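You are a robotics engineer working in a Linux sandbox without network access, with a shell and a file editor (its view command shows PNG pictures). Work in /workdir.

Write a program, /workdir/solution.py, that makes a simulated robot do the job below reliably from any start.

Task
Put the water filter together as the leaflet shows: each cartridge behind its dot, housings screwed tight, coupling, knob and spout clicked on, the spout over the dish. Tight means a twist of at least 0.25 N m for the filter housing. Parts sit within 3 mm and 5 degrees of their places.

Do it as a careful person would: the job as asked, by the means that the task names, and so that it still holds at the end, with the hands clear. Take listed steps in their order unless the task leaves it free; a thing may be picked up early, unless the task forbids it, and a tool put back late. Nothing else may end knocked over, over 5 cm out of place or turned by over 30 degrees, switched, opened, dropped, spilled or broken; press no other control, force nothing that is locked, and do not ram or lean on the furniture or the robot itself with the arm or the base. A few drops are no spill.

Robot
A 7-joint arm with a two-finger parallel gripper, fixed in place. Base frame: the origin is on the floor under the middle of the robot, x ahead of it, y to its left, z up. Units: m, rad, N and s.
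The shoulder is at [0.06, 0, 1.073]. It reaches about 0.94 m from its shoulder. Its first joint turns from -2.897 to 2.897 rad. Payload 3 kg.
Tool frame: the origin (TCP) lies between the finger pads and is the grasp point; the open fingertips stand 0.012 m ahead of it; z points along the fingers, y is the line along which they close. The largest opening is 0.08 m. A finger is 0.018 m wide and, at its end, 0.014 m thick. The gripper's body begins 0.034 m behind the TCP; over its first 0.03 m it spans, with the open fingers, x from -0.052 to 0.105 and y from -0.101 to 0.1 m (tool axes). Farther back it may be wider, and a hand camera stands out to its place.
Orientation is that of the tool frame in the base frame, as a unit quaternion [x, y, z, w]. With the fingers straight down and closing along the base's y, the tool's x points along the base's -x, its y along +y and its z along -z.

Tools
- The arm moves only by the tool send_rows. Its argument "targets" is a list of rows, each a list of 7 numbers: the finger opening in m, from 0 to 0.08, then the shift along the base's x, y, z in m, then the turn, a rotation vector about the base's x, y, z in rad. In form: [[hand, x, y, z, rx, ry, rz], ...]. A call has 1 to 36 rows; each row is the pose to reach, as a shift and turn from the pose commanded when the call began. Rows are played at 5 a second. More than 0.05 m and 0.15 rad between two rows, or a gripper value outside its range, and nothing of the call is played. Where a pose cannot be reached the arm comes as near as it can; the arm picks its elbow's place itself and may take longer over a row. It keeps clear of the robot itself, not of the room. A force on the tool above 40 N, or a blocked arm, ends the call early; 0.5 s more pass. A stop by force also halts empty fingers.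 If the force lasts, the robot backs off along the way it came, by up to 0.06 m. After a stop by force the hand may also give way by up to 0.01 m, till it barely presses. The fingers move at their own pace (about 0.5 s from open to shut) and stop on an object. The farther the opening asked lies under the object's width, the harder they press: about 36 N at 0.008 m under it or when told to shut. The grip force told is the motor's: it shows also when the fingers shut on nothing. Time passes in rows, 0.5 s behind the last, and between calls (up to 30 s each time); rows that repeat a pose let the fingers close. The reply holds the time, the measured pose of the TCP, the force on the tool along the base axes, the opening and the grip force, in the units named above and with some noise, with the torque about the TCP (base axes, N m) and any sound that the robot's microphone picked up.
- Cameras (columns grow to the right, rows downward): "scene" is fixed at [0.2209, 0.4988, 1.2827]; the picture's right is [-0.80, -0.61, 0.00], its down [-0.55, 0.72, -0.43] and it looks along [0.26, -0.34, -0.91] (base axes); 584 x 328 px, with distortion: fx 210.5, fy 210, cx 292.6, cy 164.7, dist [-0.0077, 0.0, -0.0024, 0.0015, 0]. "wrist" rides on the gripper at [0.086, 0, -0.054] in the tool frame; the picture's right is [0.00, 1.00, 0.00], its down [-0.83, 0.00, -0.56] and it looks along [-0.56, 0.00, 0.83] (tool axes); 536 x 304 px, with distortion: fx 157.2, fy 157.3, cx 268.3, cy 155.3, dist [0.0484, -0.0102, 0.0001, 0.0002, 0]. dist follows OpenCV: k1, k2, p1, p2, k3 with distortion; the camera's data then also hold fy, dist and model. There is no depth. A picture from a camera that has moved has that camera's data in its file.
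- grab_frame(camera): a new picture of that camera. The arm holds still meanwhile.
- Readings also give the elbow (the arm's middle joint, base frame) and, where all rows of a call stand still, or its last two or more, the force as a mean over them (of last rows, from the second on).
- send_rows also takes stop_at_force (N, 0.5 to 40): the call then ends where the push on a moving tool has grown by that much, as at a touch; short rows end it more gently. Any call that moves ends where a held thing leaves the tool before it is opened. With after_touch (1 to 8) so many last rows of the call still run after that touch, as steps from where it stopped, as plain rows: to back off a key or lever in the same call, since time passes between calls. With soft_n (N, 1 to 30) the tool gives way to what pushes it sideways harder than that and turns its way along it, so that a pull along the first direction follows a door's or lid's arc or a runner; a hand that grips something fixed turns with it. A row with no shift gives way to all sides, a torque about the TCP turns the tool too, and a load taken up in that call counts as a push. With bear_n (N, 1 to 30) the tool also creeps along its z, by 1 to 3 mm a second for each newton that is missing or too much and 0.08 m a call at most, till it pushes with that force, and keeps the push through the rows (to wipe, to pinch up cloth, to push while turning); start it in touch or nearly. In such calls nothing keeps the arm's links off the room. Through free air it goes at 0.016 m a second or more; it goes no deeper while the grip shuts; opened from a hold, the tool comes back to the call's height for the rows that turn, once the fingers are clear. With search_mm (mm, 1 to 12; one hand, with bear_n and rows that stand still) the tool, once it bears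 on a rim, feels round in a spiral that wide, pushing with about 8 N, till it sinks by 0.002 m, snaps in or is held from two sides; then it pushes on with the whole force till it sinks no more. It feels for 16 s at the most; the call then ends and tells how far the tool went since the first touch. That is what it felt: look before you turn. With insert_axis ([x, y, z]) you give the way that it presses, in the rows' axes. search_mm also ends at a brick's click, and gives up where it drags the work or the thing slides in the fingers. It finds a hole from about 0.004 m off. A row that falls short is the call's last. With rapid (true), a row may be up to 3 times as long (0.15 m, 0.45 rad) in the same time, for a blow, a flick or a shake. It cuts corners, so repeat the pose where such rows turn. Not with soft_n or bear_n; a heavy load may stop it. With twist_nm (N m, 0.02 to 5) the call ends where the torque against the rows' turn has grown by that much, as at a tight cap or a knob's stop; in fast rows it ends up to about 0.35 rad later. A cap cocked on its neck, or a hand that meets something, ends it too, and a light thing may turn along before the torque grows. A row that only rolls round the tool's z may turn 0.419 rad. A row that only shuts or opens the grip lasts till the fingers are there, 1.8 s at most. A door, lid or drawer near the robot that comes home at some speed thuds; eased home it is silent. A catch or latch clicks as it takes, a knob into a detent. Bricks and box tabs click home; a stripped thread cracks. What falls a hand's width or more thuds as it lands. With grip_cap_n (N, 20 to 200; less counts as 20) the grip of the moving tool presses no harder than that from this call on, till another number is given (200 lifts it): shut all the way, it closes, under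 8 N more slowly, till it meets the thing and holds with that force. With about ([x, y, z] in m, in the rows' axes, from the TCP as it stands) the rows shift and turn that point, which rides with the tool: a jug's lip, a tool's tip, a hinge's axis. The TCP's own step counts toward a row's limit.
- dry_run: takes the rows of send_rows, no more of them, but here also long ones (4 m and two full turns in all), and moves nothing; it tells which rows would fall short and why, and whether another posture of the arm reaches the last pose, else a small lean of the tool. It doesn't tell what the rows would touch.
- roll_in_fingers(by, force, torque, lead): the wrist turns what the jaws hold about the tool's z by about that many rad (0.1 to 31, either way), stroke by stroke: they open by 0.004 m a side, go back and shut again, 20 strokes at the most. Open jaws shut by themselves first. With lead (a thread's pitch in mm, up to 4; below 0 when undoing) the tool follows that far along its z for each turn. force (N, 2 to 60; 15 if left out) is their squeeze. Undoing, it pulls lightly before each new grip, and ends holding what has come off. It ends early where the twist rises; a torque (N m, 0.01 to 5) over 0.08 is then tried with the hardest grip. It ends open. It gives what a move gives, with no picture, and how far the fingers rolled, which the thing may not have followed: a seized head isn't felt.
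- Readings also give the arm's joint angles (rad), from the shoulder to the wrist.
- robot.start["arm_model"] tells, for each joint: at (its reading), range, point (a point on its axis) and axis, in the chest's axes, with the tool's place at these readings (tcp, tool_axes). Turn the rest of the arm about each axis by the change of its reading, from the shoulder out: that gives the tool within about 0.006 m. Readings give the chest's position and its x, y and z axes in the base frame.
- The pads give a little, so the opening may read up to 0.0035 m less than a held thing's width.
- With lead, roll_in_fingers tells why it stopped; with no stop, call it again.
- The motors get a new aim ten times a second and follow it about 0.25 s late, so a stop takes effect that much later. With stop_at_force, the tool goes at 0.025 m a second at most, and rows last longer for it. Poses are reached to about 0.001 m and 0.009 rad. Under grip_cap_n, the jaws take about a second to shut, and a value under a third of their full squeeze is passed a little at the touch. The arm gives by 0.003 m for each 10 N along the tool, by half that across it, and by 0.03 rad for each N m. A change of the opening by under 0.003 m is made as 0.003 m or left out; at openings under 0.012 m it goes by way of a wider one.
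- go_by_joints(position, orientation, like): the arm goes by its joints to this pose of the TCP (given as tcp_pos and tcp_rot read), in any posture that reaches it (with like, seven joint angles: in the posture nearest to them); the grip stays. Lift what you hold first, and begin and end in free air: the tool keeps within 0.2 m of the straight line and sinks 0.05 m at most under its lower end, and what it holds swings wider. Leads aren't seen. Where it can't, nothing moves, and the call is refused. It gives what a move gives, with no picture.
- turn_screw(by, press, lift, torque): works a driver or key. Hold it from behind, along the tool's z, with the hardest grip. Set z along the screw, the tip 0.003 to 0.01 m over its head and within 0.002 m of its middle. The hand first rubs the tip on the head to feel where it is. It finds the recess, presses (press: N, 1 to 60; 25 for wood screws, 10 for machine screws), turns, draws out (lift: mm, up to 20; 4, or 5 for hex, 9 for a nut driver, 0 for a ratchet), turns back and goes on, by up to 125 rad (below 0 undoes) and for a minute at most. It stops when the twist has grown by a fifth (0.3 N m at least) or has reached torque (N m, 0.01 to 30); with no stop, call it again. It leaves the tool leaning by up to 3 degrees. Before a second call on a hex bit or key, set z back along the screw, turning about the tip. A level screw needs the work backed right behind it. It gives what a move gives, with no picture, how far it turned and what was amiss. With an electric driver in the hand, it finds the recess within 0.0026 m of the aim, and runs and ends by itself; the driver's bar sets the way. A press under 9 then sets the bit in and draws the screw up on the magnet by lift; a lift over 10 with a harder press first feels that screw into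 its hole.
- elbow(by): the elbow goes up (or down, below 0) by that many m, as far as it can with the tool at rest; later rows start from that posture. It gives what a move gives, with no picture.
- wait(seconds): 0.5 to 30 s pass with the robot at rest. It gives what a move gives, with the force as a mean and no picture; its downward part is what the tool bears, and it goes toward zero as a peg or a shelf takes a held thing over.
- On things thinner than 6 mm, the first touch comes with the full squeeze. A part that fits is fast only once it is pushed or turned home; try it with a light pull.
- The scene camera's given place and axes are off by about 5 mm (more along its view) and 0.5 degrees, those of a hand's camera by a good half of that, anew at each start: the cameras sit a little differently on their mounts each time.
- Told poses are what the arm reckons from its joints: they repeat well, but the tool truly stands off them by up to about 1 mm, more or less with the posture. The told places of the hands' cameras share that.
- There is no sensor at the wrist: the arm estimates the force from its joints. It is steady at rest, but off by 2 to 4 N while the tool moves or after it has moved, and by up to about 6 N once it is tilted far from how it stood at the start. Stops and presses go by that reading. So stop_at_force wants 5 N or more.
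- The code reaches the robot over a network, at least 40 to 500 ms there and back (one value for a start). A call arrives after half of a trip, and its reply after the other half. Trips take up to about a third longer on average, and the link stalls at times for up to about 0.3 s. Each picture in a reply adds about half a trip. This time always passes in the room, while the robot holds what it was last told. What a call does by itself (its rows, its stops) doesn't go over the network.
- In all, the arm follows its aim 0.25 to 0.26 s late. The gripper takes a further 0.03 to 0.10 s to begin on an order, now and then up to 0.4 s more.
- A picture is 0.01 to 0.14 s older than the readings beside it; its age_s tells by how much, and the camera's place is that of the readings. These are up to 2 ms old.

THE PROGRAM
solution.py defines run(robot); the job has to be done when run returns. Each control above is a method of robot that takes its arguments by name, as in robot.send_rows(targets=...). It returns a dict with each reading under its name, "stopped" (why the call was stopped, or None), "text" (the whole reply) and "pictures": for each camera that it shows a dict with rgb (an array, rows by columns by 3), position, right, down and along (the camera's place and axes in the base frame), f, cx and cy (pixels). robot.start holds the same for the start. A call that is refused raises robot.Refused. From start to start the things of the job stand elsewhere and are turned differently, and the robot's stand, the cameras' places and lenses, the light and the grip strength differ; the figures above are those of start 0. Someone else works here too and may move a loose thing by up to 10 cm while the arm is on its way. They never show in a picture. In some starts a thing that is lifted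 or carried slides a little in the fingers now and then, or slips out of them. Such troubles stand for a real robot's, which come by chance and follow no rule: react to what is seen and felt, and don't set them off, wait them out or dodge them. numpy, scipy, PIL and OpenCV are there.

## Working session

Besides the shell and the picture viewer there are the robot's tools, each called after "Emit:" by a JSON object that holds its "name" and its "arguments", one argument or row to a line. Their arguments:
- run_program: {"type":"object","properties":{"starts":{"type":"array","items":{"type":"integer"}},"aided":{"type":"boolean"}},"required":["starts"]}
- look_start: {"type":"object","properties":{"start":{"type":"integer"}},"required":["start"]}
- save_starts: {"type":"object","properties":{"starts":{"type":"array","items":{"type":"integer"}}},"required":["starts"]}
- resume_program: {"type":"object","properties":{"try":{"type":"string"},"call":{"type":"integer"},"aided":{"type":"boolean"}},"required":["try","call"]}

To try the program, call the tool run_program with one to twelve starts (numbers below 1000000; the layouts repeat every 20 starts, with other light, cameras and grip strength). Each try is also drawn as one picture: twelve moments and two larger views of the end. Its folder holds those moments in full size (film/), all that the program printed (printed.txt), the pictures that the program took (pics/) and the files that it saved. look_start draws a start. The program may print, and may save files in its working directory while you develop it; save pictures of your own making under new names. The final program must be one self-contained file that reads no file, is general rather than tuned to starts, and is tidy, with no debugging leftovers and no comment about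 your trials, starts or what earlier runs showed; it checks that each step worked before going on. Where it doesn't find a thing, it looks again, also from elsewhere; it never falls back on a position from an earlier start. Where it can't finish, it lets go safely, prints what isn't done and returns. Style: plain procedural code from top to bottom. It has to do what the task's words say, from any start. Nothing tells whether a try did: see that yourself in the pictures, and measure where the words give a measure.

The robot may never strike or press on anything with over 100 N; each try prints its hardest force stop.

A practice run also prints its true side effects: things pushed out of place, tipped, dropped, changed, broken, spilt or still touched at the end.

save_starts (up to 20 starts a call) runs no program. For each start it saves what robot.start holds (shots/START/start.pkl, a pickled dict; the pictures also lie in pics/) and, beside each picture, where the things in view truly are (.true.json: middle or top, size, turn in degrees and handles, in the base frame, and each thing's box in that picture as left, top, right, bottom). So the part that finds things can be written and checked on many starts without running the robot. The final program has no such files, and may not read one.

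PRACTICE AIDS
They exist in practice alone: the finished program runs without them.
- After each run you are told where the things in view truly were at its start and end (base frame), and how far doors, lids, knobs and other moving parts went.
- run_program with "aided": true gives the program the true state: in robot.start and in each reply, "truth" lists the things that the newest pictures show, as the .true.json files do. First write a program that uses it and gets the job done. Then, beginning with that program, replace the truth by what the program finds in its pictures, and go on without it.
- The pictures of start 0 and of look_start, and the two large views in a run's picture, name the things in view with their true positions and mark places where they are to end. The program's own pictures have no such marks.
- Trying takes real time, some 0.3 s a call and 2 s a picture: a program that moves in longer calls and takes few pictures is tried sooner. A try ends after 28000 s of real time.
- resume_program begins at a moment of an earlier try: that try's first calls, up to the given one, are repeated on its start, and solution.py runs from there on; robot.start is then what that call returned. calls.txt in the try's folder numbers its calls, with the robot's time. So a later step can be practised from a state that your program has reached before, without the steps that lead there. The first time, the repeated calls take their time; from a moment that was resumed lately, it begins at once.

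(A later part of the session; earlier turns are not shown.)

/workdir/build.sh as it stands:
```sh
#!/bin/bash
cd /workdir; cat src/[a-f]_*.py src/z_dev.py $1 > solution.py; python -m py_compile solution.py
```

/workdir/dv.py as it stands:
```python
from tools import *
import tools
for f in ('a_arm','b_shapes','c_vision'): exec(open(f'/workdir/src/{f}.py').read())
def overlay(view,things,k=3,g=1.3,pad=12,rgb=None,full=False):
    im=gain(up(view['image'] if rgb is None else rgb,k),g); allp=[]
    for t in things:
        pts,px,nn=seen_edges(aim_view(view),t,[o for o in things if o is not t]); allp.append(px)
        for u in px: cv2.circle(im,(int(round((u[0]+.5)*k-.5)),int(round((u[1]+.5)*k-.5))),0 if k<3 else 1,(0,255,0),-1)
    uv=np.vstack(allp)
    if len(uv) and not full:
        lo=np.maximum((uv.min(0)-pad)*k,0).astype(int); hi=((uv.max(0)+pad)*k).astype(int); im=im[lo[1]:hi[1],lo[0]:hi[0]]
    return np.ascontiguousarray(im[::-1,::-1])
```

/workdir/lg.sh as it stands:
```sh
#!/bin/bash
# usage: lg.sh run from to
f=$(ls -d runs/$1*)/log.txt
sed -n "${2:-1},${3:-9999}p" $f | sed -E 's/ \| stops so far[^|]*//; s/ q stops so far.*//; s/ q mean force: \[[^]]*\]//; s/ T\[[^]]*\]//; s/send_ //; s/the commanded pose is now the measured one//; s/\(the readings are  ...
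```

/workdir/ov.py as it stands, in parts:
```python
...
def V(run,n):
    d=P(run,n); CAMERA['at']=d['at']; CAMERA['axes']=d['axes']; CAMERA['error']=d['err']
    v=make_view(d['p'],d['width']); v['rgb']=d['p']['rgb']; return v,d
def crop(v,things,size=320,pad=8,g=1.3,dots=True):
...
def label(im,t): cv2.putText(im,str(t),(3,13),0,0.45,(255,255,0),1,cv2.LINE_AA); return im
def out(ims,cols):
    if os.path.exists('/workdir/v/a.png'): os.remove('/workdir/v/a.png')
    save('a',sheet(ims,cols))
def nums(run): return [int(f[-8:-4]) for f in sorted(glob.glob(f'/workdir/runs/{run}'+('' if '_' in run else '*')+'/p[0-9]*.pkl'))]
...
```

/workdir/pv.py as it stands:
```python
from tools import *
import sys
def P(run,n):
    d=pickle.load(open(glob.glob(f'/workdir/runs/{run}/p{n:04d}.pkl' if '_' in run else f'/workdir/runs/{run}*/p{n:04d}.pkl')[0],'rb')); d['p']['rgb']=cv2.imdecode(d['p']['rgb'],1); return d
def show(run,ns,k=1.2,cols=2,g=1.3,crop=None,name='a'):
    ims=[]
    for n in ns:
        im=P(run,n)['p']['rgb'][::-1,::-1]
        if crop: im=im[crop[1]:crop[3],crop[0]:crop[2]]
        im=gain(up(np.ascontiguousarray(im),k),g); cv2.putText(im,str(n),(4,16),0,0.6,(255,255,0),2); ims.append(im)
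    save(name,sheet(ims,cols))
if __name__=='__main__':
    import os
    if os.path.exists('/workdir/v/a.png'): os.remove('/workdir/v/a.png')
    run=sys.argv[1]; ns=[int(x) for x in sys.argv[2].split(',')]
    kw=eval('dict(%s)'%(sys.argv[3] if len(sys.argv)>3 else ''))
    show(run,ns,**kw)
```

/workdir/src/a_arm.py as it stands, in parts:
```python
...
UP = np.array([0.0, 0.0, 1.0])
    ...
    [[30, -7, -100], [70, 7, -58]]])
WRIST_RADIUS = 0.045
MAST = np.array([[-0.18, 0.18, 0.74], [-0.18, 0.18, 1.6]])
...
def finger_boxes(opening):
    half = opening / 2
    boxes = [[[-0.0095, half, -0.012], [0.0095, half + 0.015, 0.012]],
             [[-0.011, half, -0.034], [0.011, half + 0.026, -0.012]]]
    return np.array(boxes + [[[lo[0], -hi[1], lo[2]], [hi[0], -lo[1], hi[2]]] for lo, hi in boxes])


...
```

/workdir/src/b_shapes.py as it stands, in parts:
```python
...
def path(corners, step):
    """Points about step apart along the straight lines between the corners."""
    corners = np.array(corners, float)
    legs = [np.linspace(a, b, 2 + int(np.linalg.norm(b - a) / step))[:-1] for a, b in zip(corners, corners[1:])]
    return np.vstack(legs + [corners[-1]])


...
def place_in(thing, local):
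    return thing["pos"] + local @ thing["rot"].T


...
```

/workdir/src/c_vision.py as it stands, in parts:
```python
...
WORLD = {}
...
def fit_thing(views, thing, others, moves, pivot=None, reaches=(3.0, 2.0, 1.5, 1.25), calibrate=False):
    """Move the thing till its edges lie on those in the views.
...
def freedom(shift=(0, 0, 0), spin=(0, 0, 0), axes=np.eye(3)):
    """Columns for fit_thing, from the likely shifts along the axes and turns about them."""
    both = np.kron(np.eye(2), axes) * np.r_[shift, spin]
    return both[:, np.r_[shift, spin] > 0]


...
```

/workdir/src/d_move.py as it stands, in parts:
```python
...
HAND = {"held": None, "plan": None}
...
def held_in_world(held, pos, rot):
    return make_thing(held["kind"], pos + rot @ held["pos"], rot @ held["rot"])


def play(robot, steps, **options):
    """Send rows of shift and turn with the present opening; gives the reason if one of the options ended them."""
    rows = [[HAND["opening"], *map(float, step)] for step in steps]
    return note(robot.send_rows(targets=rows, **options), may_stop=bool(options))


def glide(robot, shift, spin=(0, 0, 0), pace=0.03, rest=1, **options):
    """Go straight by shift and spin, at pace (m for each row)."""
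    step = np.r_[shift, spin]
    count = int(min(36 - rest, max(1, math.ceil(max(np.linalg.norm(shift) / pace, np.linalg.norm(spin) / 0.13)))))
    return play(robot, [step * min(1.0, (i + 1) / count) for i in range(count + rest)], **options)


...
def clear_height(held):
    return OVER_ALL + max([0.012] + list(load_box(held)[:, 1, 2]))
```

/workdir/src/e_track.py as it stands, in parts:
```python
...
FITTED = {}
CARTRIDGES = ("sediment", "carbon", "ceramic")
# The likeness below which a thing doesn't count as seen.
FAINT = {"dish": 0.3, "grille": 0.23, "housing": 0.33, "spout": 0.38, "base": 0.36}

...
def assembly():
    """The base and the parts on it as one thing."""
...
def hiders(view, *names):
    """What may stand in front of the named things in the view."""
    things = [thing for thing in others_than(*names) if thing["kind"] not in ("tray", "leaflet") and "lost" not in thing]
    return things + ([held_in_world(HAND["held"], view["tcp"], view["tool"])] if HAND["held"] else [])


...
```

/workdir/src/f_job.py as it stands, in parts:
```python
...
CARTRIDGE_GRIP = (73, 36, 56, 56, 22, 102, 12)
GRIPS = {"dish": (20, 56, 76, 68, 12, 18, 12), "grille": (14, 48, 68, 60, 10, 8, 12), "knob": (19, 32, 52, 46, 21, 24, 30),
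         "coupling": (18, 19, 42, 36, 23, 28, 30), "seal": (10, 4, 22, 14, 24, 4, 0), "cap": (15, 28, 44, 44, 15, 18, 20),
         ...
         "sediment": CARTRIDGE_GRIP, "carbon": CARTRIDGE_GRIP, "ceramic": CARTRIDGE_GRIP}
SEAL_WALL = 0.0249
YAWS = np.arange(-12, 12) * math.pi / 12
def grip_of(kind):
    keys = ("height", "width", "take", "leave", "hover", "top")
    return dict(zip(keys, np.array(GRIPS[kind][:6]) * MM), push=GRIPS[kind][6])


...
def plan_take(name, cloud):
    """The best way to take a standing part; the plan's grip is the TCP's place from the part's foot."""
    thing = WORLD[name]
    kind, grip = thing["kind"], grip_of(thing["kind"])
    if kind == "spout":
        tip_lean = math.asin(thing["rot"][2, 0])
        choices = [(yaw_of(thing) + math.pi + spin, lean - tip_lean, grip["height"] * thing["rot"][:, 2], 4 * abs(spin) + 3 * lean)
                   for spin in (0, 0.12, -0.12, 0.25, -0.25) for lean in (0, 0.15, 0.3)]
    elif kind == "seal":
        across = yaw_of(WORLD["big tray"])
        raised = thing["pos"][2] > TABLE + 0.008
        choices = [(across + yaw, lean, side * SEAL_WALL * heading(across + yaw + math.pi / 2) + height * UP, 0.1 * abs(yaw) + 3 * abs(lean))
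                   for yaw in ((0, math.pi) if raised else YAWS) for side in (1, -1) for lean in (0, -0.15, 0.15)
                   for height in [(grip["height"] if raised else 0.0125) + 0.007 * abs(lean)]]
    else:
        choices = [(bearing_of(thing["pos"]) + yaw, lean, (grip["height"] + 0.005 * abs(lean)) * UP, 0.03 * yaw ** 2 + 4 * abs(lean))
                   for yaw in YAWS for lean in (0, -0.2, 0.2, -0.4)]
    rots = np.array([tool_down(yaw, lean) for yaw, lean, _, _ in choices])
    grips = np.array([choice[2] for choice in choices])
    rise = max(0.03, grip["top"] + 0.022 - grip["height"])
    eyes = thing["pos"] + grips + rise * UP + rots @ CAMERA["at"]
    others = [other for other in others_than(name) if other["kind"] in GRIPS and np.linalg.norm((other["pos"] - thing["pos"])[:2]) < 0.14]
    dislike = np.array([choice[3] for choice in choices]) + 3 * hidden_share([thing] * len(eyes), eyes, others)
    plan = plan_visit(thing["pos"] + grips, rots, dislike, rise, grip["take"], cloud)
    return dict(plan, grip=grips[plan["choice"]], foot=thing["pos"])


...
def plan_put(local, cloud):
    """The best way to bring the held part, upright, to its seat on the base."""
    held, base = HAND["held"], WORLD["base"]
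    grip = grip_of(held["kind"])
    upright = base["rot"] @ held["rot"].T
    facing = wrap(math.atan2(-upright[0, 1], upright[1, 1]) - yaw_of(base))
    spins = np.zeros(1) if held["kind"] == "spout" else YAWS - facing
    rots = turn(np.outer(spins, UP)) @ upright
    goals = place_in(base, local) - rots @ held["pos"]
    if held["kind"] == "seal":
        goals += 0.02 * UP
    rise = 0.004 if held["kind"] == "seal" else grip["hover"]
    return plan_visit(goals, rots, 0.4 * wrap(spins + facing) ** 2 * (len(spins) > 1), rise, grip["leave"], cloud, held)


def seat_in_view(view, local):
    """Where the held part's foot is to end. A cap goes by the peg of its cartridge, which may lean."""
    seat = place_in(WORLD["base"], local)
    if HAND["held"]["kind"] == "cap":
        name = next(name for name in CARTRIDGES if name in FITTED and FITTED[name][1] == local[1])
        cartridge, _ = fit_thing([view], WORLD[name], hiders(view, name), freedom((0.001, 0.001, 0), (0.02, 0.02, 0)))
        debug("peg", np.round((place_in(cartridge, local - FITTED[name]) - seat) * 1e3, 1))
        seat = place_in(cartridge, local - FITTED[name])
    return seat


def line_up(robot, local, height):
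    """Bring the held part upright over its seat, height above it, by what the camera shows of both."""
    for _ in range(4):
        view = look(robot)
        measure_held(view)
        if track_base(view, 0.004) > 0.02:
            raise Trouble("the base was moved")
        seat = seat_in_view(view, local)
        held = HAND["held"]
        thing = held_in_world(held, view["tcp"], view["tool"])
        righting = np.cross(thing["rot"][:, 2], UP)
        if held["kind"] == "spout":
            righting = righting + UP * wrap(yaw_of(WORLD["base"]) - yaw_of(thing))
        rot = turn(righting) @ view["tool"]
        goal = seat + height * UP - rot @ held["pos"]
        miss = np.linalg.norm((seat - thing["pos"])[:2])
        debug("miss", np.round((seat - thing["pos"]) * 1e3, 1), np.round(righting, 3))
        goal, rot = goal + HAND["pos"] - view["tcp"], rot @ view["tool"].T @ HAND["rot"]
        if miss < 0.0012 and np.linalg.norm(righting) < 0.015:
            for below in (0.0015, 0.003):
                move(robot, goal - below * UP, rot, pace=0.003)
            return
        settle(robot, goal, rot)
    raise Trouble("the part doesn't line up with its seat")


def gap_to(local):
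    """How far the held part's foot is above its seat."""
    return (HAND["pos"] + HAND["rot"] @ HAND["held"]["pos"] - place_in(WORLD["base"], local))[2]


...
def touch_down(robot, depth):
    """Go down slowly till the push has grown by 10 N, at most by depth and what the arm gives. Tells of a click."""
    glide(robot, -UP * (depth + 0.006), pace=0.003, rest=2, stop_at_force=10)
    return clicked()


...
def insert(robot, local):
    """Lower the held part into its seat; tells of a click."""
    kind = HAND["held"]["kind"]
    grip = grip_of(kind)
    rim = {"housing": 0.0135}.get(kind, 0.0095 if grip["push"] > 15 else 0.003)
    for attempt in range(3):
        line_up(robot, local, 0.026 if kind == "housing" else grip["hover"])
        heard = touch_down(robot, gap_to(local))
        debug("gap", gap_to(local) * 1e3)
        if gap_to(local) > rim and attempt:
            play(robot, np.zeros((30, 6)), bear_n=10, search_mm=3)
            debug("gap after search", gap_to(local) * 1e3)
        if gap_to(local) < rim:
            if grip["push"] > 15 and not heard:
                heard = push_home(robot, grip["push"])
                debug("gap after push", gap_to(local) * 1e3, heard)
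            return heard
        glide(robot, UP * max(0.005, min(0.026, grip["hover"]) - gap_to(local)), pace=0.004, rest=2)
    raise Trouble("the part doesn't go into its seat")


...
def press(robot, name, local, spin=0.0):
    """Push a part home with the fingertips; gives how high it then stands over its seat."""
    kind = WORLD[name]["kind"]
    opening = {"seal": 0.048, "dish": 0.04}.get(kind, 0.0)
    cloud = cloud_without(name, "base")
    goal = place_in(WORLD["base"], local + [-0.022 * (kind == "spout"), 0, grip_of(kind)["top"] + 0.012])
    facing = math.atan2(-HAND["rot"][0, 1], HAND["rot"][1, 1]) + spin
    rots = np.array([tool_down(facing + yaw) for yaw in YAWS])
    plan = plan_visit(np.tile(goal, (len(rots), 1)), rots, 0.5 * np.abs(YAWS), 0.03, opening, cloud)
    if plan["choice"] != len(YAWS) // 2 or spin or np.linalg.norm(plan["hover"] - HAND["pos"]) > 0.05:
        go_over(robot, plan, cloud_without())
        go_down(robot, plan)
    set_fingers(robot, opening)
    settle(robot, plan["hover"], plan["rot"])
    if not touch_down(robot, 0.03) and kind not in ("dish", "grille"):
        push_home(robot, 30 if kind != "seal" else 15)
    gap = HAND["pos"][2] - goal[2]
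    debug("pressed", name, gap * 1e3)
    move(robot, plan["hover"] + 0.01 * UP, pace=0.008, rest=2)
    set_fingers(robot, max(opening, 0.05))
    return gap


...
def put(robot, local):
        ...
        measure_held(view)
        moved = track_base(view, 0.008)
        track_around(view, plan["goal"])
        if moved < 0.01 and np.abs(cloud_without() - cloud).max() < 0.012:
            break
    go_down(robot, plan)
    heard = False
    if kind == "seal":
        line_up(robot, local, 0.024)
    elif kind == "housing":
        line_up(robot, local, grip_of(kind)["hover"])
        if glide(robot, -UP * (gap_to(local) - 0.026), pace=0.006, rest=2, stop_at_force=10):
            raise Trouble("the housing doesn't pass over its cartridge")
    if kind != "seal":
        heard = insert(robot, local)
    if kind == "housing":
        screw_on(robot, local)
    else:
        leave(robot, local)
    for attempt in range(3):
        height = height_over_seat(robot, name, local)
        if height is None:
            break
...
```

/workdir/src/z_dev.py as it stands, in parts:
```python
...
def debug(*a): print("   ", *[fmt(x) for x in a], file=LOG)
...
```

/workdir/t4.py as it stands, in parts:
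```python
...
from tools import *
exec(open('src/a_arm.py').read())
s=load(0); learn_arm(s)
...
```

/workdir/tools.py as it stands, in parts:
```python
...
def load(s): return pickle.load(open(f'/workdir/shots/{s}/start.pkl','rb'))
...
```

```bash
cd /workdir && W=170 ./lg.sh 024 301 400; sed -i "s/for f in ('a_arm','b_shapes','c_vision')/for f in ('a_arm','b_shapes','c_vision','d_move','e_track','f_job')/" dv.py; echo "def debug(*a): print('   ',*a)" >> dv.py
python - <<'E'
import sys; sys.path.insert(0,'/workdir')
from ov import *
print(nums('024')[-8:])
ims=[]
for n in nums('024')[-5:]:
    v,d=V('024',n); 
    h=held_in_world(d['held'],v['tcp'],v['tool'])
    WORLD.clear(); WORLD.update(d['world']); FITTED.clear(); FITTED.update(d['fitted'])
    ims.append(label(crop(v,[assembly(),h],size=700,g=1.8),n))
out(ims[:2]+ims[-2:],2)
E
```

```text
    held [0.0, 0.0, -0.0] [0.0, 0.0, -0.0] 0.92 0.57
    base [-1.3, -2.2] -0.22 0.37
    miss [-1.9, -2.4, -9.6] [-0.004, 0.0, 0.0]
#160  t289 p[0.4292, 0.0121, 0.7741] F[-0.8, 1.9, -4.6] w0.0467 q 
#161  t290 p[0.4283, 0.0107, 0.7706] F[-2.1, 0.8, -2.1] w0.0467 q 
#162  t291 p[0.4291, 0.0112, 0.7672] F[-1.1, 0.7, -3.0] w0.0467 q 
    held [-0.0, -0.0, 0.0] [0.0, -0.0, -0.0] 0.92 0.57
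    base [0.4, 0.2] 0.04 0.39
    miss [0.1, 0.4, -10.4] [-0.004, 0.0, 0.0]
#164  t293 p[0.4298, 0.012, 0.7651] F[-2.1, 0.2, -1.8] w0.0467 q 
#165  t295 p[0.4286, 0.0121, 0.7638] F[-0.6, 2.7, -2.2] w0.0467 q 
#166 {'stop_at_force': 10} t296 p[0.4294, 0.012, 0.7601] F[-3.1, 0.3, -1.6] w0.0467 q stopped in row 4: the force on the tool changed by as much as was asked; the command
    gap 3.313
#167  t298 p[0.429, 0.0122, 0.7664] F[-3.6, -1.0, -3.7] w0.0467
    held [-0.0, -0.0, 0.0] [-0.0, -0.0, 0.0] 0.92 0.57
    base [1.1, 1.5] 0.21 0.41
    miss [2.2, 1.0, -9.7] [0.001, -0.007, 0.0]
#169  t300 p[0.4306, 0.0122, 0.7742] F[-3.0, 1.7, -1.4] w0.0467 q 
#170  t302 p[0.4313, 0.0141, 0.7701] F[-2.2, 0.3, -3.9] w0.0467 q 
#171  t303 p[0.4313, 0.0126, 0.7664] F[-3.4, 0.2, -2.6] w0.0467 q 
    held [0.0, -0.0, -0.0] [0.0, -0.0, -0.0] 0.92 0.57
    base [0.3, 0.2] 0.04 0.39
    miss [-0.0, 0.5, -9.6] [-0.004, -0.0, 0.0]
#173  t305 p[0.4312, 0.0134, 0.7656] F[-1.5, 0.0, -1.0] w0.0467 q 
#174  t306 p[0.4311, 0.0137, 0.7636] F[-0.3, 1.1, -3.2] w0.0467 q 
#175 {'stop_at_force': 10} t308 p[0.4311, 0.0132, 0.7603] F[-2.2, -0.1, -1.6] w0.0467 q stopped in row 3: the force on the tool changed by as much as was asked; the comma
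    gap 3.494
#176 {'bear_n': 10, 'search_mm': 3} t325 p[0.4332, 0.0121, 0.7602] F[-1.6, -0.9, 4.4] w0.0467 | the tool went since the first touch: [0.0018, -0.0011, -0.0001]
    gap after search 3.396
#177  t327 p[0.4332, 0.0117, 0.7637] F[-1.8, 0.6, -3.4] w0.0467
    held [0.8, -0.0, -0.2] [0.0, -0.0, 0.0] 0.47 0.43
    base [-1.5, -1.6] -0.25 0.39
    miss [-3.5, 0.0, -7.0] [0.003, 0.001, -0.0]
#179  t329 p[0.4298, 0.0122, 0.7744] F[-2.0, 0.4, -4.0] w0.0467 q 
#180  t330 p[0.4298, 0.0121, 0.7698] F[-2.5, 0.7, -1.6] w0.0467 q 
#181  t332 p[0.4297, 0.0112, 0.7665] F[-1.2, 0.2, -2.1] w0.0467 q 
    held [0.1, 0.0, -0.0] [0.0, 0.0, 0.0] 0.44 0.44
    base [-0.3, -0.3] -0.02 0.38
    miss [-0.1, 0.8, -9.5] [0.003, 0.001, -0.0]
#183  t334 p[0.4299, 0.0124, 0.7654] F[-1.7, 0.0, -1.9] w0.0467 q 
#184  t335 p[0.4297, 0.0113, 0.7642] F[-0.7, 1.2, -2.3] w0.0467 q 
#185 {'stop_at_force': 10} t337 p[0.4303, 0.011, 0.7603] F[-1.4, 1.5, -3.1] w0.0467 q stopped in row 5: the force on the tool changed by as much as was asked; the command
    gap 3.512
#186 {'bear_n': 10, 'search_mm': 3} t354 p[0.4316, 0.0122, 0.7602] F[-2.5, 0.3, 3.3] w0.0467 | the tool went since the first touch: [0.0016, 0.0009, 0.0001]
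    gap after search 3.418
#187  t356 p[0.4315, 0.0121, 0.7643] F[-2.1, 1.0, -3.5] w0.0467
    TROUBLE the part doesn't go into its seat
[153, 155, 159, 163, 168, 172, 178, 182]
```

View /workdir/v/a.png

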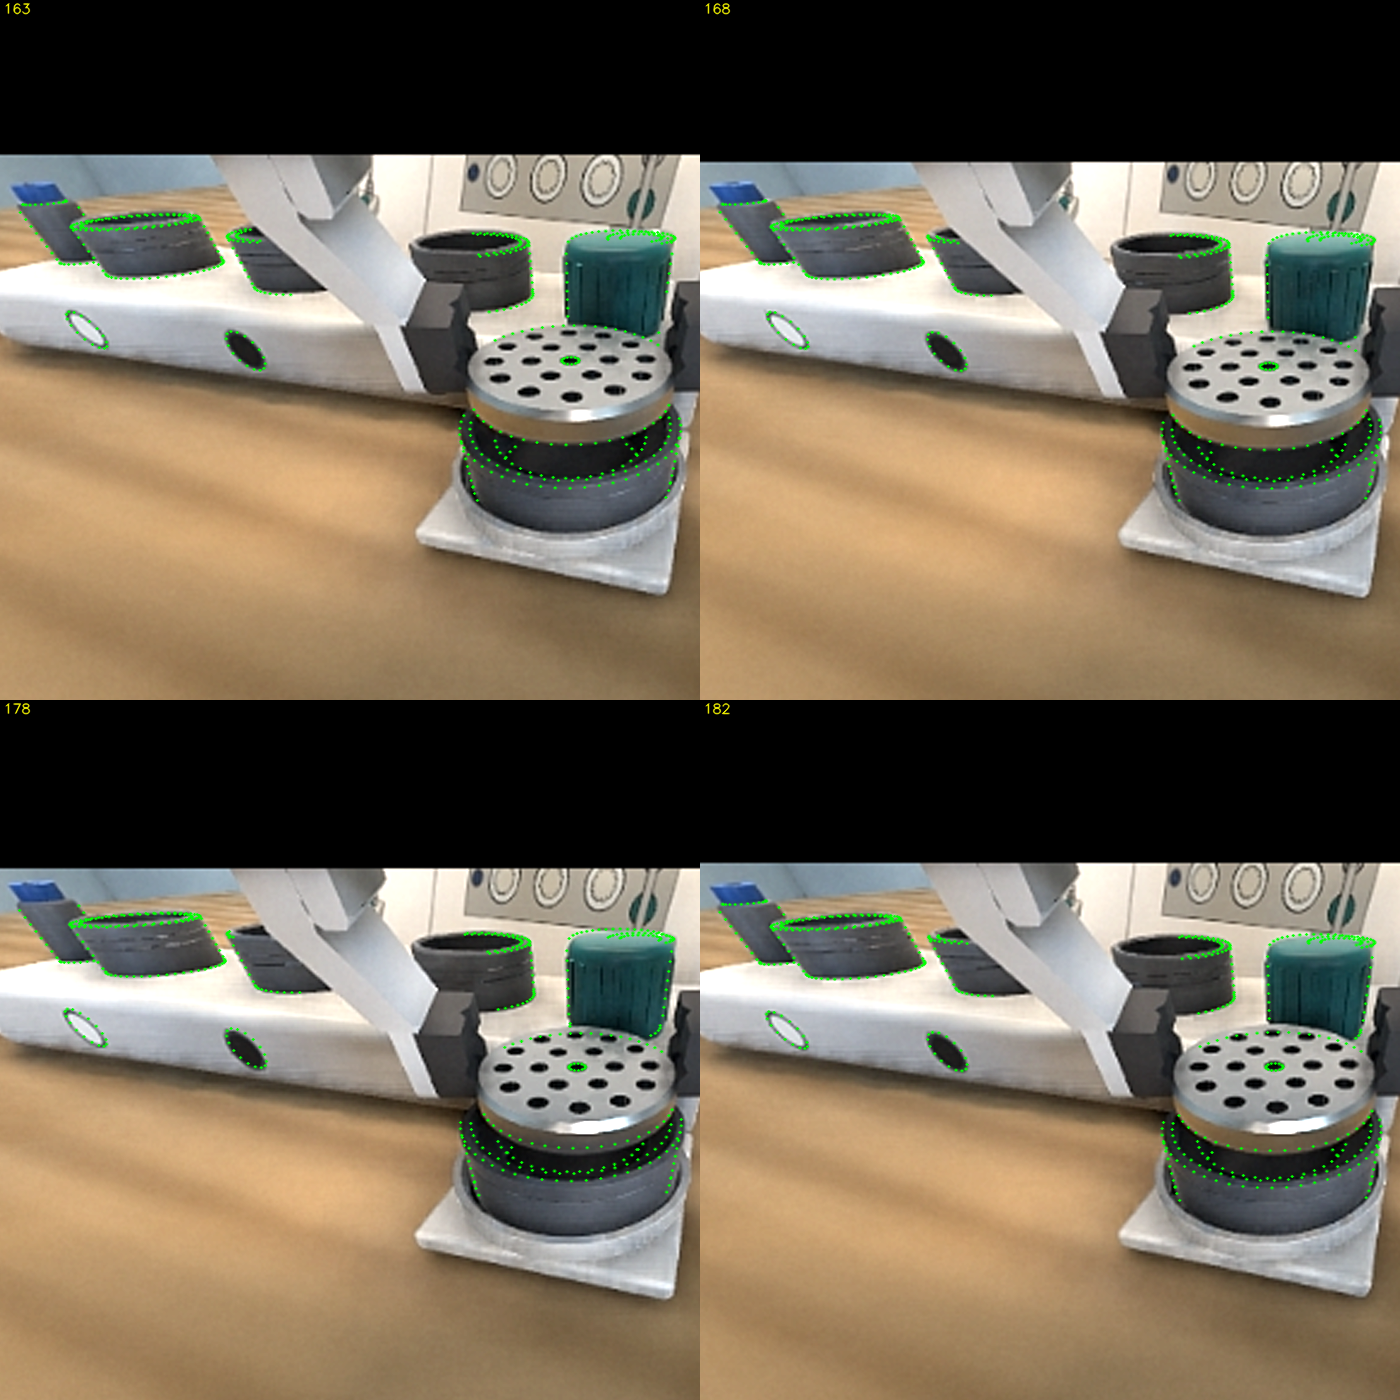

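```bash
cd /workdir && grep -l -i grille runs/*/printed.txt runs/*/log.txt 2>/dev/null; grep -n -i -A14 "grille" exp1.py exp2.py | head -80; ls runs/024_start0 | head -20; python - <<'E'
import sys; sys.path.insert(0,'/workdir')
from ov import *
for n in (163,182):
    d=P('024',n)
    for t in d['truth']:
        if 'drip' in t['name']: print(n,t)
E
```

```text
runs/006_start0/printed.txt
runs/024_start0/printed.txt
runs/023_start0/log.txt
runs/024_start0/log.txt
exp1.py:2:GRIP = {"dish": (20, 56), "grille": (14, 48), "knob": (17, 31), "coupling": (17, 20), "seal": (12, 54), "cap": (15, 28),
exp1.py-3-        "sediment": (80, 36), "carbon": (80, 36), "ceramic": (80, 36), "housing": (124, 35)}
exp1.py-4-YAWS = np.arange(24) * math.pi / 12
exp1.py-5-def pick(robot, name, yaws=YAWS, close=0.0, touch=False):
exp1.py-6-    print("== pick", name)
exp1.py-7-    thing = WORLD[name]; h, w = np.array(GRIP[thing["kind"]]) * MM; op = min(0.08, w + 0.018)
exp1.py-8-    cloud = cloud_without(name)
exp1.py-9-    rots = np.array([tool_down(y) for y in yaws]); goals = np.tile(thing["pos"] + h * UP, (len(rots), 1))
exp1.py-10-    rise = max(0.03, cloud_of(thing)[:, 2].max() + 0.022 - goals[0, 2])
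exp1.py-11-    plan = plan_visit(goals, rots, np.zeros(len(rots)), rise, op, cloud)
exp1.py-12-    debug("plan", plan["cost"], np.degrees(yaws[plan["choice"]]), plan["offset"], plan["final"], plan["joints"])
exp1.py-13-    HAND["opening"] = op; set_fingers(robot, op)
exp1.py-14-    arrive(robot, plan, cloud); debug("q", HAND["q"])
exp1.py-15-    v = look(robot); t, sh = locate([v], thing, others_than(name)); debug("found", (t["pos"] - thing["pos"]) * 1e3, sh)
exp1.py-16-    move(robot, t["pos"] + (h + 0.01) * UP, plan["rot"], pace=0.01, rest=1)
--
exp1.py:62:    fitin(robot, "grille", SEAT + UP * 0.014, 0.01)
exp1.py-63-    fitin(robot, "seal 2", NECKS[1], 0.022, yaws=np.radians([-2.0]), close=0.05)
exp1.py-64-    fitin(robot, "carbon", NECKS[1], 0.022)
exp1.py-65-    fitin(robot, "cap 2", NECKS[1] + UP * 0.09, 0.018, 15)
--
exp2.py:2:GRIP = {"dish": (20, 56), "grille": (14, 48), "knob": (17, 31), "coupling": (17, 20), "seal": (10, 4), "cap": (15, 28),
exp2.py-3-        "sediment": (73, 36), "carbon": (73, 36), "ceramic": (73, 36), "housing": (128, 35)}
exp2.py-4-YAWS = np.arange(24) * math.pi / 12
exp2.py-5-def tr(*names):
exp2.py-6-    debug("truth", [(t["name"][-7:], t["centre"], t["yaw"], t["tilt"]) for t in DEV["truth"] if any(n in t["name"] for n in names) and (np.hypot(*(np.array(t["centre"]) - HAND["pos"])[:2]) < 0.06 or "base" in t["name"])])
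exp2.py-7-def pick(robot, name, yaws=YAWS, close=0.0, leans=(0,)):
exp2.py-8-    print("== pick", name)
exp2.py-9-    thing = WORLD[name]; h, w = np.array(GRIP[thing["kind"]]) * MM; op = min(0.08, w + 0.018)
exp2.py-10-    cloud = cloud_without(name)
exp2.py-11-    rots = np.array([tool_down(y, l) for l in leans for y in yaws]); dis = np.repeat(np.abs(leans) * 2, len(yaws)); yaws = np.tile(yaws, len(leans)); off = h * UP + (0.0245 * rots[:, :, 1] if thing["kind"] == "seal" else 0 * rots[:, 1]); goals = thing["pos"] + off
exp2.py-12-    rise = max(0.03, cloud_of(thing)[:, 2].max() + 0.022 - goals[0, 2])
exp2.py-13-    plan = plan_visit(goals, rots, dis, rise, op, cloud); debug('lean', dis[plan['choice']] / 2); off = off[plan["choice"]]
exp2.py-14-    debug("plan", plan["cost"], np.degrees(yaws[plan["choice"]]), plan["offset"], plan["final"], plan["joints"])
exp2.py-15-    HAND["opening"] = op; set_fingers(robot, op)
exp2.py-16-    arrive(robot, plan, cloud); debug("q", HAND["q"])
--
exp2.py:63:    for n, l in (("dish", SEAT), ("knob", STEM), ("coupling", NIPPLE), ("grille", SEAT + 0.014 * UP)): WORLD[n]["pos"] = place_in(b, l)
exp2.py-64-    return robot
calls.txt
film
film.png
log.txt
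p0004.pkl
p0007.pkl
p0010.pkl
p0013.pkl
p0016.pkl
p0019.pkl
p0022.pkl
p0026.pkl
p0031.pkl
p0035.pkl
p0038.pkl
p0044.pkl
p0047.pkl
p0053.pkl
p0061.pkl
p0063.pkl
163 {'name': 'drip dish', 'centre': [0.428, 0.011, 0.737], 'size': [0.056, 0.056, 0.018], 'yaw': 110.0, 'tilt': 0, 'foot_top_z': [0.728, 0.746]}
163 {'name': 'drip grille', 'centre': [0.428, 0.01, 0.756], 'size': [0.048, 0.048, 0.008], 'yaw': -69.0, 'tilt': 0, 'foot_top_z': [0.752, 0.761]}
182 {'name': 'drip dish', 'centre': [0.428, 0.011, 0.737], 'size': [0.056, 0.056, 0.018], 'yaw': 112.0, 'tilt': 0, 'foot_top_z': [0.728, 0.746]}
182 {'name': 'drip grille', 'centre': [0.428, 0.01, 0.756], 'size': [0.048, 0.048, 0.008], 'yaw': -69.0, 'tilt': 4, 'foot_top_z': [0.75, 0.762]}
```

```bash
cd /workdir && grep -n -i -A32 "put grille\|fit.*grille\|== .* grille" runs/006_start0/printed.txt | cut -c1-200 | tail -45; sed -n 20,58p exp1.py
```

```text
156-#90 send_  t163 p[0.3823, -0.2754, 0.7759] F[-2.1, 1.6, -1.5] T[-0.07, -0.28, -0.07] w0.0662 q 
157-#91 send_  t165 p[0.3817, -0.2395, 0.7762] F[-2.1, 1.0, -2.5] T[0.05, -0.21, -0.04] w0.0662 q mean force: [-1.56, 1.04, -2.09]
158-    q [-0.623, 0.304, -0.012, 2.688, 0.016, 0.148, -1.958]
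159-#92 look
160-    found [-0.0958, 1.9132, 0.0] 0.6944
161-#93 send_  t167 p[0.3819, -0.2384, 0.7555] F[-1.7, 0.7, -1.4] T[-0.03, -0.24, -0.02] w0.0662 q 
162-#94 send_ {'stop_at_force': 8} t169 p[0.3819, -0.238, 0.7464] F[-1.2, 2.4, -0.6] T[-0.15, -0.03, 0.01] w0.0662 q mean force: [-0.95, 2.21, -0.83]
163-#95 send_  t171 p[0.3819, -0.238, 0.7464] F[-1.2, 2.4, -0.5] T[-0.14, -0.02, 0.01] w0.0463 q mean force: [-1.19, 2.42, -0.54]
164-#96 look
165-#97 send_  t173 p[0.382, -0.2379, 0.7759] F[-1.9, 0.9, -2.6] T[-0.03, -0.25, -0.04] w0.0463 q 
166-#98 send_  t174 p[0.3818, -0.2729, 0.7761] F[-2.0, 1.8, -0.6] T[-0.12, -0.15, -0.11] w0.0463 q 
167-#99 send_  t176 p[0.3816, -0.273, 0.9285] F[-2.8, 2.4, -1.6] T[-0.11, -0.36, 0.01] w0.0463 q 
168:== place grille
169-    plan 0.7848 330 [0.0, 0.0, 0.0] [0.0349, 0.3453, 0.0001, 2.7629, 0.0002, 0.0335, 0.4915] [0.035, -0.2847, -0.0, 2.8093, 0.0, 0.6171, 0.4916]
170-    travel 0.13 False
171-#100 go_by  t181 p[0.4278, 0.0129, 0.927] F[-2.5, 2.1, -2.8] T[-0.2, -0.34, -0.01] w0.0463 q[0.0, -0.3, 0.0, 2.8, 0.0, 0.6, 0.5] 
172-#101 send_  t184 p[0.4273, 0.0134, 0.7643] F[-2.5, 0.5, -0.9] T[0.03, -0.25, -0.03] w0.0463 q mean force: [-2.09, 0.54, -1.46]
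173-#102 look
174-    base [0.6934, 0.3481, 0.0] 4.568 0.6555
175-    held [0.2988, 0.6524, -0.001] 0.2941
176-    miss [3.0278, -1.6535, -10.063]
177-#103 send_  t186 p[0.4304, 0.0114, 0.7643] F[-2.5, 0.6, -1.3] T[0.0, -0.22, -0.13] w0.0463 q mean force: [-2.28, 0.73, -1.4]
178-#104 look
179-    base [-0.5543, -0.3594, 0.0] 4.211 0.7607
180-    held [0.4339, 0.8489, -0.0013] 0.3654
181-    miss [-1.504, 0.2782, -9.7647]
182-#105 send_  t188 p[0.4291, 0.0115, 0.7644] F[-1.1, 0.1, -1.6] T[0.11, -0.09, -0.09] w0.0463 q mean force: [-1.12, 0.15, -1.78]
183-    expect z 0.7546
184-#106 send_ {'stop_at_force': 6} t190 p[0.4293, 0.0114, 0.7598] F[-4.4, 2.3, 0.7] T[-0.18, -0.36, -0.04] w0.0463 q stopped in row 4: the force on the tool changed by as much as was asked; the comma
185-    left 5.165
186-#107 look
187-#108 send_  t192 p[0.4293, 0.0114, 0.7598] F[-3.4, 2.4, -2.2] T[-0.17, -0.35, -0.04] w0.0583 q mean force: [-3.42, 2.55, -2.25]
188-#109 send_  t194 p[0.4291, 0.0112, 0.779] F[-2.3, 1.5, -3.5] T[-0.11, -0.3, -0.09] w0.0583 q 
189-#110 look
190-    placed [-3.5393, 2.4668, 4.0882] 0.7778
191-#111 send_  t195 p[0.4292, 0.0113, 0.779] F[-2.2, 1.6, -3.4] T[-0.11, -0.29, -0.08] w0.0583 q mean force: [-2.28, 1.42, -3.5]
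192-#112 send_  t197 p[0.429, 0.0113, 0.9284] F[-3.5, 3.0, -1.8] T[-0.24, -0.3, -0.1] w0.0583 q 
193-== pick seal 2
194-    plan 1.008 -2 [0.0, 0.0, 0.0] [1.1062, 0.576, 0.0, 2.2638, 0.0001, 0.3019, 1.1409] [1.1062, 0.1348, -0.0, 2.3086, 0.0, 0.6983, 1.141]
195-#113 send_  t199 p[0.4291, 0.0112, 0.9279] F[-3.7, 2.6, -1.4] T[-0.2, -0.36, -0.07] w0.0723 q mean force: [-3.77, 2.51, -1.46]
196-    travel 0 False
197-#114 go_by  t202 p[0.2932, 0.4674, 0.9272] F[-1.3, 0.8, -3.1] T[0.02, -0.05, -0.1] w0.0723 q[1.0, 0.1, 0.1, 2.3, -0.0, 0.7, 1.2] 
198-#115 send_  t205 p[0.2948, 0.4667, 0.7738] F[-0.2, 0.0, -2.0] T[0.05, -0.04, 0.03] w0.0723 q mean force: [-0.56, 0.54, -1.81]
199-    q [1.08, 0.496, 0.019, 2.29, -0.023, 0.356, 1.155]
200-#116 look
    held = make_thing(thing["kind"], (t["pos"] - HAND["pos"]) @ HAND["rot"], HAND["rot"].T); HAND["held"] = held
    del WORLD[name]
    depart(robot, dict(plan, top=plan["top"] + UP * (h - 0.012)))
    return held
def bring(robot, held, local, above):
    base = WORLD["base"]; target = place_in(base, local); cloud = cloud_without()
    rots = np.array([tool_down(y + yaw_of(base)) for y in YAWS]); goals = target - rots @ held["pos"]
    plan = plan_visit(goals, rots, 0.3 * wrap(YAWS) ** 2, above, HAND["width"] + 0.008, cloud, held)
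    debug("plan", plan["cost"], np.degrees(YAWS[plan["choice"]]), plan["offset"], plan["final"], plan["joints"])
    arrive(robot, plan, cloud, held)
    for i in range(2):
        v = look(robot)
        t = make_thing(held["kind"], v["tcp"] + v["tool"] @ held["pos"], v["tool"] @ held["rot"])
        b, sh = locate([v], base, others_than("base") + [t], 0.004); debug("base", (b["pos"] - base["pos"]) * 1e3, np.degrees(yaw_of(b)), sh); WORLD["base"] = base = b
        t2, sh = fit_thing([v], t, others_than(), STANDING); debug("held", (t2["pos"] - t["pos"]) @ v["tool"] * 1e3, sh)
        d = (place_in(base, local) - t2["pos"]); debug("miss", d * 1e3)
        glide(robot, d * [1, 1, 0], rest=2)
    return plan, d[2]
def drop(robot, name, held, local, plan):
    look(robot)
    set_fingers(robot, HAND["width"] + 0.012); HAND["held"] = None
    WORLD[name] = make_thing(held["kind"], place_in(WORLD["base"], local))
    glide(robot, UP * 0.02, pace=0.01); v = look(robot)
    t, sh = fit_thing([v], WORLD[name], others_than(name), np.eye(6)[:, :3] * 0.01); debug("placed", (t["pos"] - WORLD[name]["pos"]) * 1e3, sh)
    depart(robot, plan)
def fitin(robot, name, local, above, push=0, **kw):
    held = pick(robot, name, **kw); print("== place", name)
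    plan, dz = bring(robot, held, local, above); z0 = HAND["pos"][2] + dz; debug("expect z", z0)
    glide(robot, UP * (dz - 0.003), pace=0.003, rest=2, stop_at_force=6); debug("left", (HAND["pos"][2] - z0) * 1e3)
    if push:
        for i in range(3):
            play(robot, np.zeros((8, 6)), bear_n=push * (i + 1) / 3); debug("left", (HAND["pos"][2] - z0) * 1e3)
        for i in range(3):
            glide(robot, UP * 0.003, rest=2); debug("left", (HAND["pos"][2] - z0) * 1e3)
    drop(robot, name, held, local, plan)
def run(robot):
    robot = Spy(robot); learn_arm(robot.start); learn_camera(robot.start); note(robot.start); HAND["opening"] = 0.08
    world_from_truth(robot.start["truth"])
    CAMERA["error"] = np.r_[np.array([-1.1, -1.8, 5.7]) * MM, np.radians([-0.29, 0.29, 0.09])]
```

```bash
cd /workdir && python - <<'E'
import sys; sys.path.insert(0,'/workdir')
from ov import *
for n in nums('006'):
    d=P('006',n)
    if n>100 and d.get('truth'):
        for t in d['truth']:
            if 'grille' in t['name']: print(n,t['centre'],t['foot_top_z'],t['tilt'],[ (u['centre']) for u in d['truth'] if 'dish' in u['name']])
print(json.load(open('shots/0/pics/000_scene.true.json')).keys())
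E
python pv.py 006 107,110 "k=4,cols=2,crop=(180,80,360,240),g=1.8"
```

```text
102 [0.425, 0.013, 0.751] [0.747, 0.755] 0 [[0.427, 0.011, 0.737]]
104 [0.428, 0.011, 0.751] [0.747, 0.755] 0 [[0.427, 0.011, 0.737]]
107 [0.427, 0.011, 0.746] [0.742, 0.75] 0 [[0.427, 0.011, 0.737]]
110 [0.427, 0.011, 0.746] [0.742, 0.75] 0 [[0.427, 0.011, 0.737]]
116 [0.427, 0.011, 0.746] [0.742, 0.75] 0 [[0.427, 0.011, 0.737]]
120 [0.427, 0.011, 0.746] [0.742, 0.75] 0 [[0.427, 0.011, 0.737]]
125 [0.427, 0.011, 0.746] [0.742, 0.75] 0 [[0.427, 0.011, 0.737]]
127 [0.427, 0.011, 0.746] [0.742, 0.75] 0 [[0.427, 0.011, 0.737]]
130 [0.427, 0.011, 0.746] [0.742, 0.75] 0 [[0.427, 0.011, 0.737]]
133 [0.427, 0.011, 0.746] [0.742, 0.75] 0 [[0.427, 0.011, 0.737]]
139 [0.427, 0.011, 0.746] [0.742, 0.75] 0 [[0.427, 0.011, 0.737]]
143 [0.427, 0.011, 0.746] [0.742, 0.75] 0 [[0.427, 0.011, 0.737]]
148 [0.427, 0.011, 0.746] [0.742, 0.75] 0 [[0.427, 0.011, 0.737]]
150 [0.427, 0.011, 0.746] [0.742, 0.75] 0 [[0.427, 0.011, 0.737]]
153 [0.427, 0.011, 0.746] [0.742, 0.75] 0 [[0.427, 0.011, 0.737]]
156 [0.427, 0.011, 0.746] [0.742, 0.75] 0 [[0.427, 0.011, 0.737]]
162 [0.427, 0.011, 0.746] [0.742, 0.75] 0 [[0.427, 0.011, 0.737]]
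166 [0.427, 0.011, 0.746] [0.742, 0.75] 0 [[0.427, 0.011, 0.737]]
173 [0.427, 0.011, 0.746] [0.742, 0.75] 0 [[0.427, 0.011, 0.737]]
175 [0.427, 0.011, 0.746] [0.742, 0.75] 0 [[0.427, 0.011, 0.737]]
184 [0.427, 0.011, 0.746] [0.742, 0.75] 0 [[0.427, 0.011, 0.737]]
187 [0.427, 0.011, 0.746] [0.742, 0.75] 0 [[0.427, 0.011, 0.737]]
dict_keys(['time_s', 'things'])
```

View /workdir/v/a.png

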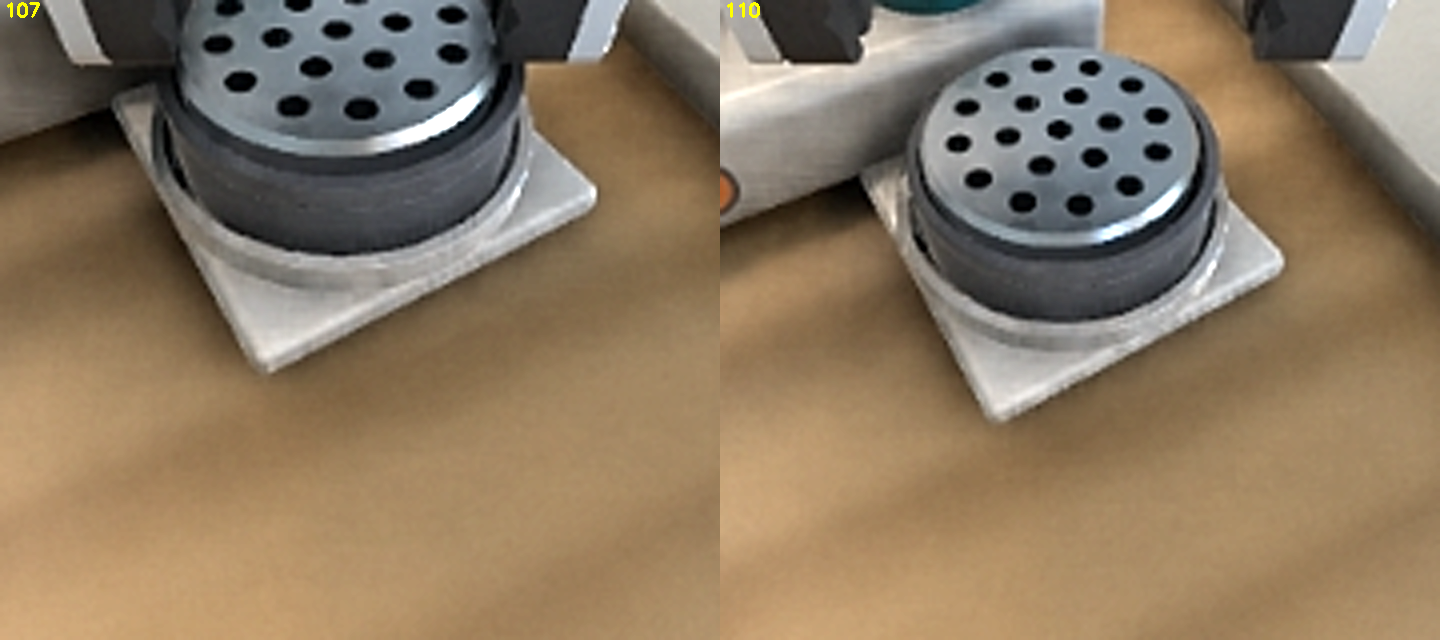

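```bash
cd /workdir
cat > ed.py <<'E'
def sub(f,a,b):
    f='/workdir/src/'+f; s=open(f).read(); assert s.count(a)==1,(f,a,s.count(a)); open(f,'w').write(s.replace(a,b))
def between(f,a,b,new):
    f='/workdir/src/'+f; s=open(f).read(); i=s.index(a); j=s.index(b,i+1) if b else len(s); open(f,'w').write(s[:i]+new+s[j:])
E
python - <<'E'
from ed import *
sub('a_arm.py','WRIST_RADIUS = 0.045','FINGERTIP = 0.0143\nWRIST_RADIUS = 0.045')
sub('a_arm.py','[0.0095, half + 0.015, 0.012]]','[0.0095, half + 0.015, FINGERTIP]]')
sub('d_move.py','max([0.012] + list','max([FINGERTIP] + list')
sub('e_track.py','"base": 0.36','"base": 0.27')
f='f_job.py'
between(f,'GRIPS = {','SEAL_WALL','''GRIPS = {"dish": (22, 56, 76, 68, 13, 18, 12), "grille": (16.5, 48, 68, 60, 11, 8, 12), "knob": (19, 32, 52, 46, 21, 24, 30),
         "coupling": (19, 19, 42, 36, 23, 28, 30), "seal": (11.5, 4, 22, 14, 27, 4, 0), "cap": (17.5, 28, 44, 44, 18, 18, 20),
         "housing": (128, 36, 56, 54, 113, 133, 0), "spout": (147, 12, 40, 36, 24, 174, 30),
         "sediment": CARTRIDGE_GRIP, "carbon": CARTRIDGE_GRIP, "ceramic": CARTRIDGE_GRIP}
''')
sub(f,'if raised else 0.0125)','if raised else FINGERTIP + 0.001)')
sub(f,'grip_of(kind)["top"] + 0.012])','grip_of(kind)["top"] + FINGERTIP])')
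between(f,'def seat_in_view','def line_up','''def seat_in_view(view, local):
    """Where the held part's foot is to end. A cap goes by its cartridge and the grille by the dish, for these have play."""
    kind = HAND["held"]["kind"]
    bearers = {"cap": CARTRIDGES, "grille": ("dish",)}.get(kind, ())
    for name in bearers:
        if name in FITTED and FITTED[name][1] == local[1]:
            lean = 0.02 * (kind == "cap")
            bearer, _ = fit_thing([view], WORLD[name], hiders(view, name), freedom((0.001, 0.001, 0), (lean, lean, 0)))
            debug("bearer", np.round((place_in(bearer, local - FITTED[name]) - place_in(WORLD["base"], local)) * 1e3, 1))
            return place_in(bearer, local - FITTED[name])
    return place_in(WORLD["base"], local)


''')
sub(f,'''        line_up(robot, local, 0.024)
''','''        line_up(robot, local, grip_of(kind)["hover"])
        touch_down(robot, gap_to(local) - 0.02)
        debug("seal gap", gap_to(local) * 1e3)
        glide(robot, UP * 0.0007)
''')
sub(f,'''        goals += 0.02 * UP
    rise = 0.004 if''','''        goals += 0.022 * UP
    rise = 0.005 if''')
sub(f,'0.0095 if grip["push"] > 15 else 0.003)','0.0095 if grip["push"] > 15 else 0.0029)')
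E
./build.sh
```

```text
(no output)
```

Emit:
{"name": "run_program", "arguments": {
  "starts": [0],
  "aided": true
}}

```text
start 0: the program ran to its end; ended at 323 s after 174 calls; force stops 0; side effects: filter left is still touched; picture: runs/025_start0/film.png
truly, at the start (base frame, m): water filter base middle [0.464, 0.142, 0.744], turned -86.0 degrees; housing seal middle [0.297, 0.552, 0.734], turned -2.0 degrees; sediment cartridge middle [0.371, 0.384, 0.775], turned -2.0 degrees; cartridge cap middle [0.318, -0.104, 0.733], turned -5.0 degrees; housing seal middle [0.294, 0.467, 0.734], turned -2.0 degrees; carbon cartridge middle [0.376, 0.544, 0.775], turned -2.0 degrees; cartridge cap middle [0.312, -0.174, 0.733], turned -5.0 degrees; housing seal middle [0.291, 0.382, 0.734], turned -2.0 degrees; ceramic cartridge middle [0.374, 0.464, 0.775], turned -2.0 degrees; cartridge cap middle [0.306, -0.243, 0.733], turned -5.0 degrees; drip dish middle [0.392, -0.12, 0.733], turned -5.0 degrees; drip grille middle [0.382, -0.24, 0.736], turned -5.0 degrees; filter housing middle [0.457, 0.546, 0.79], turned -2.0 degrees; filter housing middle [0.453, 0.461, 0.79], turned -2.0 degrees; filter housing middle [0.45, 0.376, 0.79], turned -2.0 degrees; inlet coupling middle [0.471, -0.112, 0.738], turned -5.0 degrees
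truly, at the end (base frame, m): water filter base middle [0.464, 0.142, 0.744], turned -86.0 degrees; housing seal middle [0.297, 0.552, 0.734], turned -2.0 degrees; sediment cartridge middle [0.371, 0.384, 0.775], turned -2.0 degrees; cartridge cap middle [0.318, -0.104, 0.733], turned -5.0 degrees; housing seal middle [0.294, 0.467, 0.734], turned -2.0 degrees; carbon cartridge middle [0.376, 0.544, 0.775], turned -2.0 degrees; housing seal middle [0.291, 0.382, 0.734], turned -2.0 degrees; ceramic cartridge middle [0.374, 0.464, 0.775], turned -2.0 degrees; drip dish middle [0.427, 0.012, 0.737], turned 94.0 degrees; drip grille middle [0.427, 0.012, 0.746], turned -69.0 degrees; filter housing middle [0.457, 0.546, 0.79], turned -2.0 degrees; filter housing middle [0.453, 0.461, 0.79], turned -2.0 degrees; filter housing middle [0.45, 0.376, 0.79], turned -2.0 degrees; inlet coupling middle [0.487, 0.287, 0.764], turned 72.0 degrees; tap knob middle [0.483, 0.015, 0.762], turned -89.0 degrees; tap spout middle [0.45, -0.186, 0.81], turned -95.0 degrees
seal 1: the fingers met something on the way to the seal 1
```

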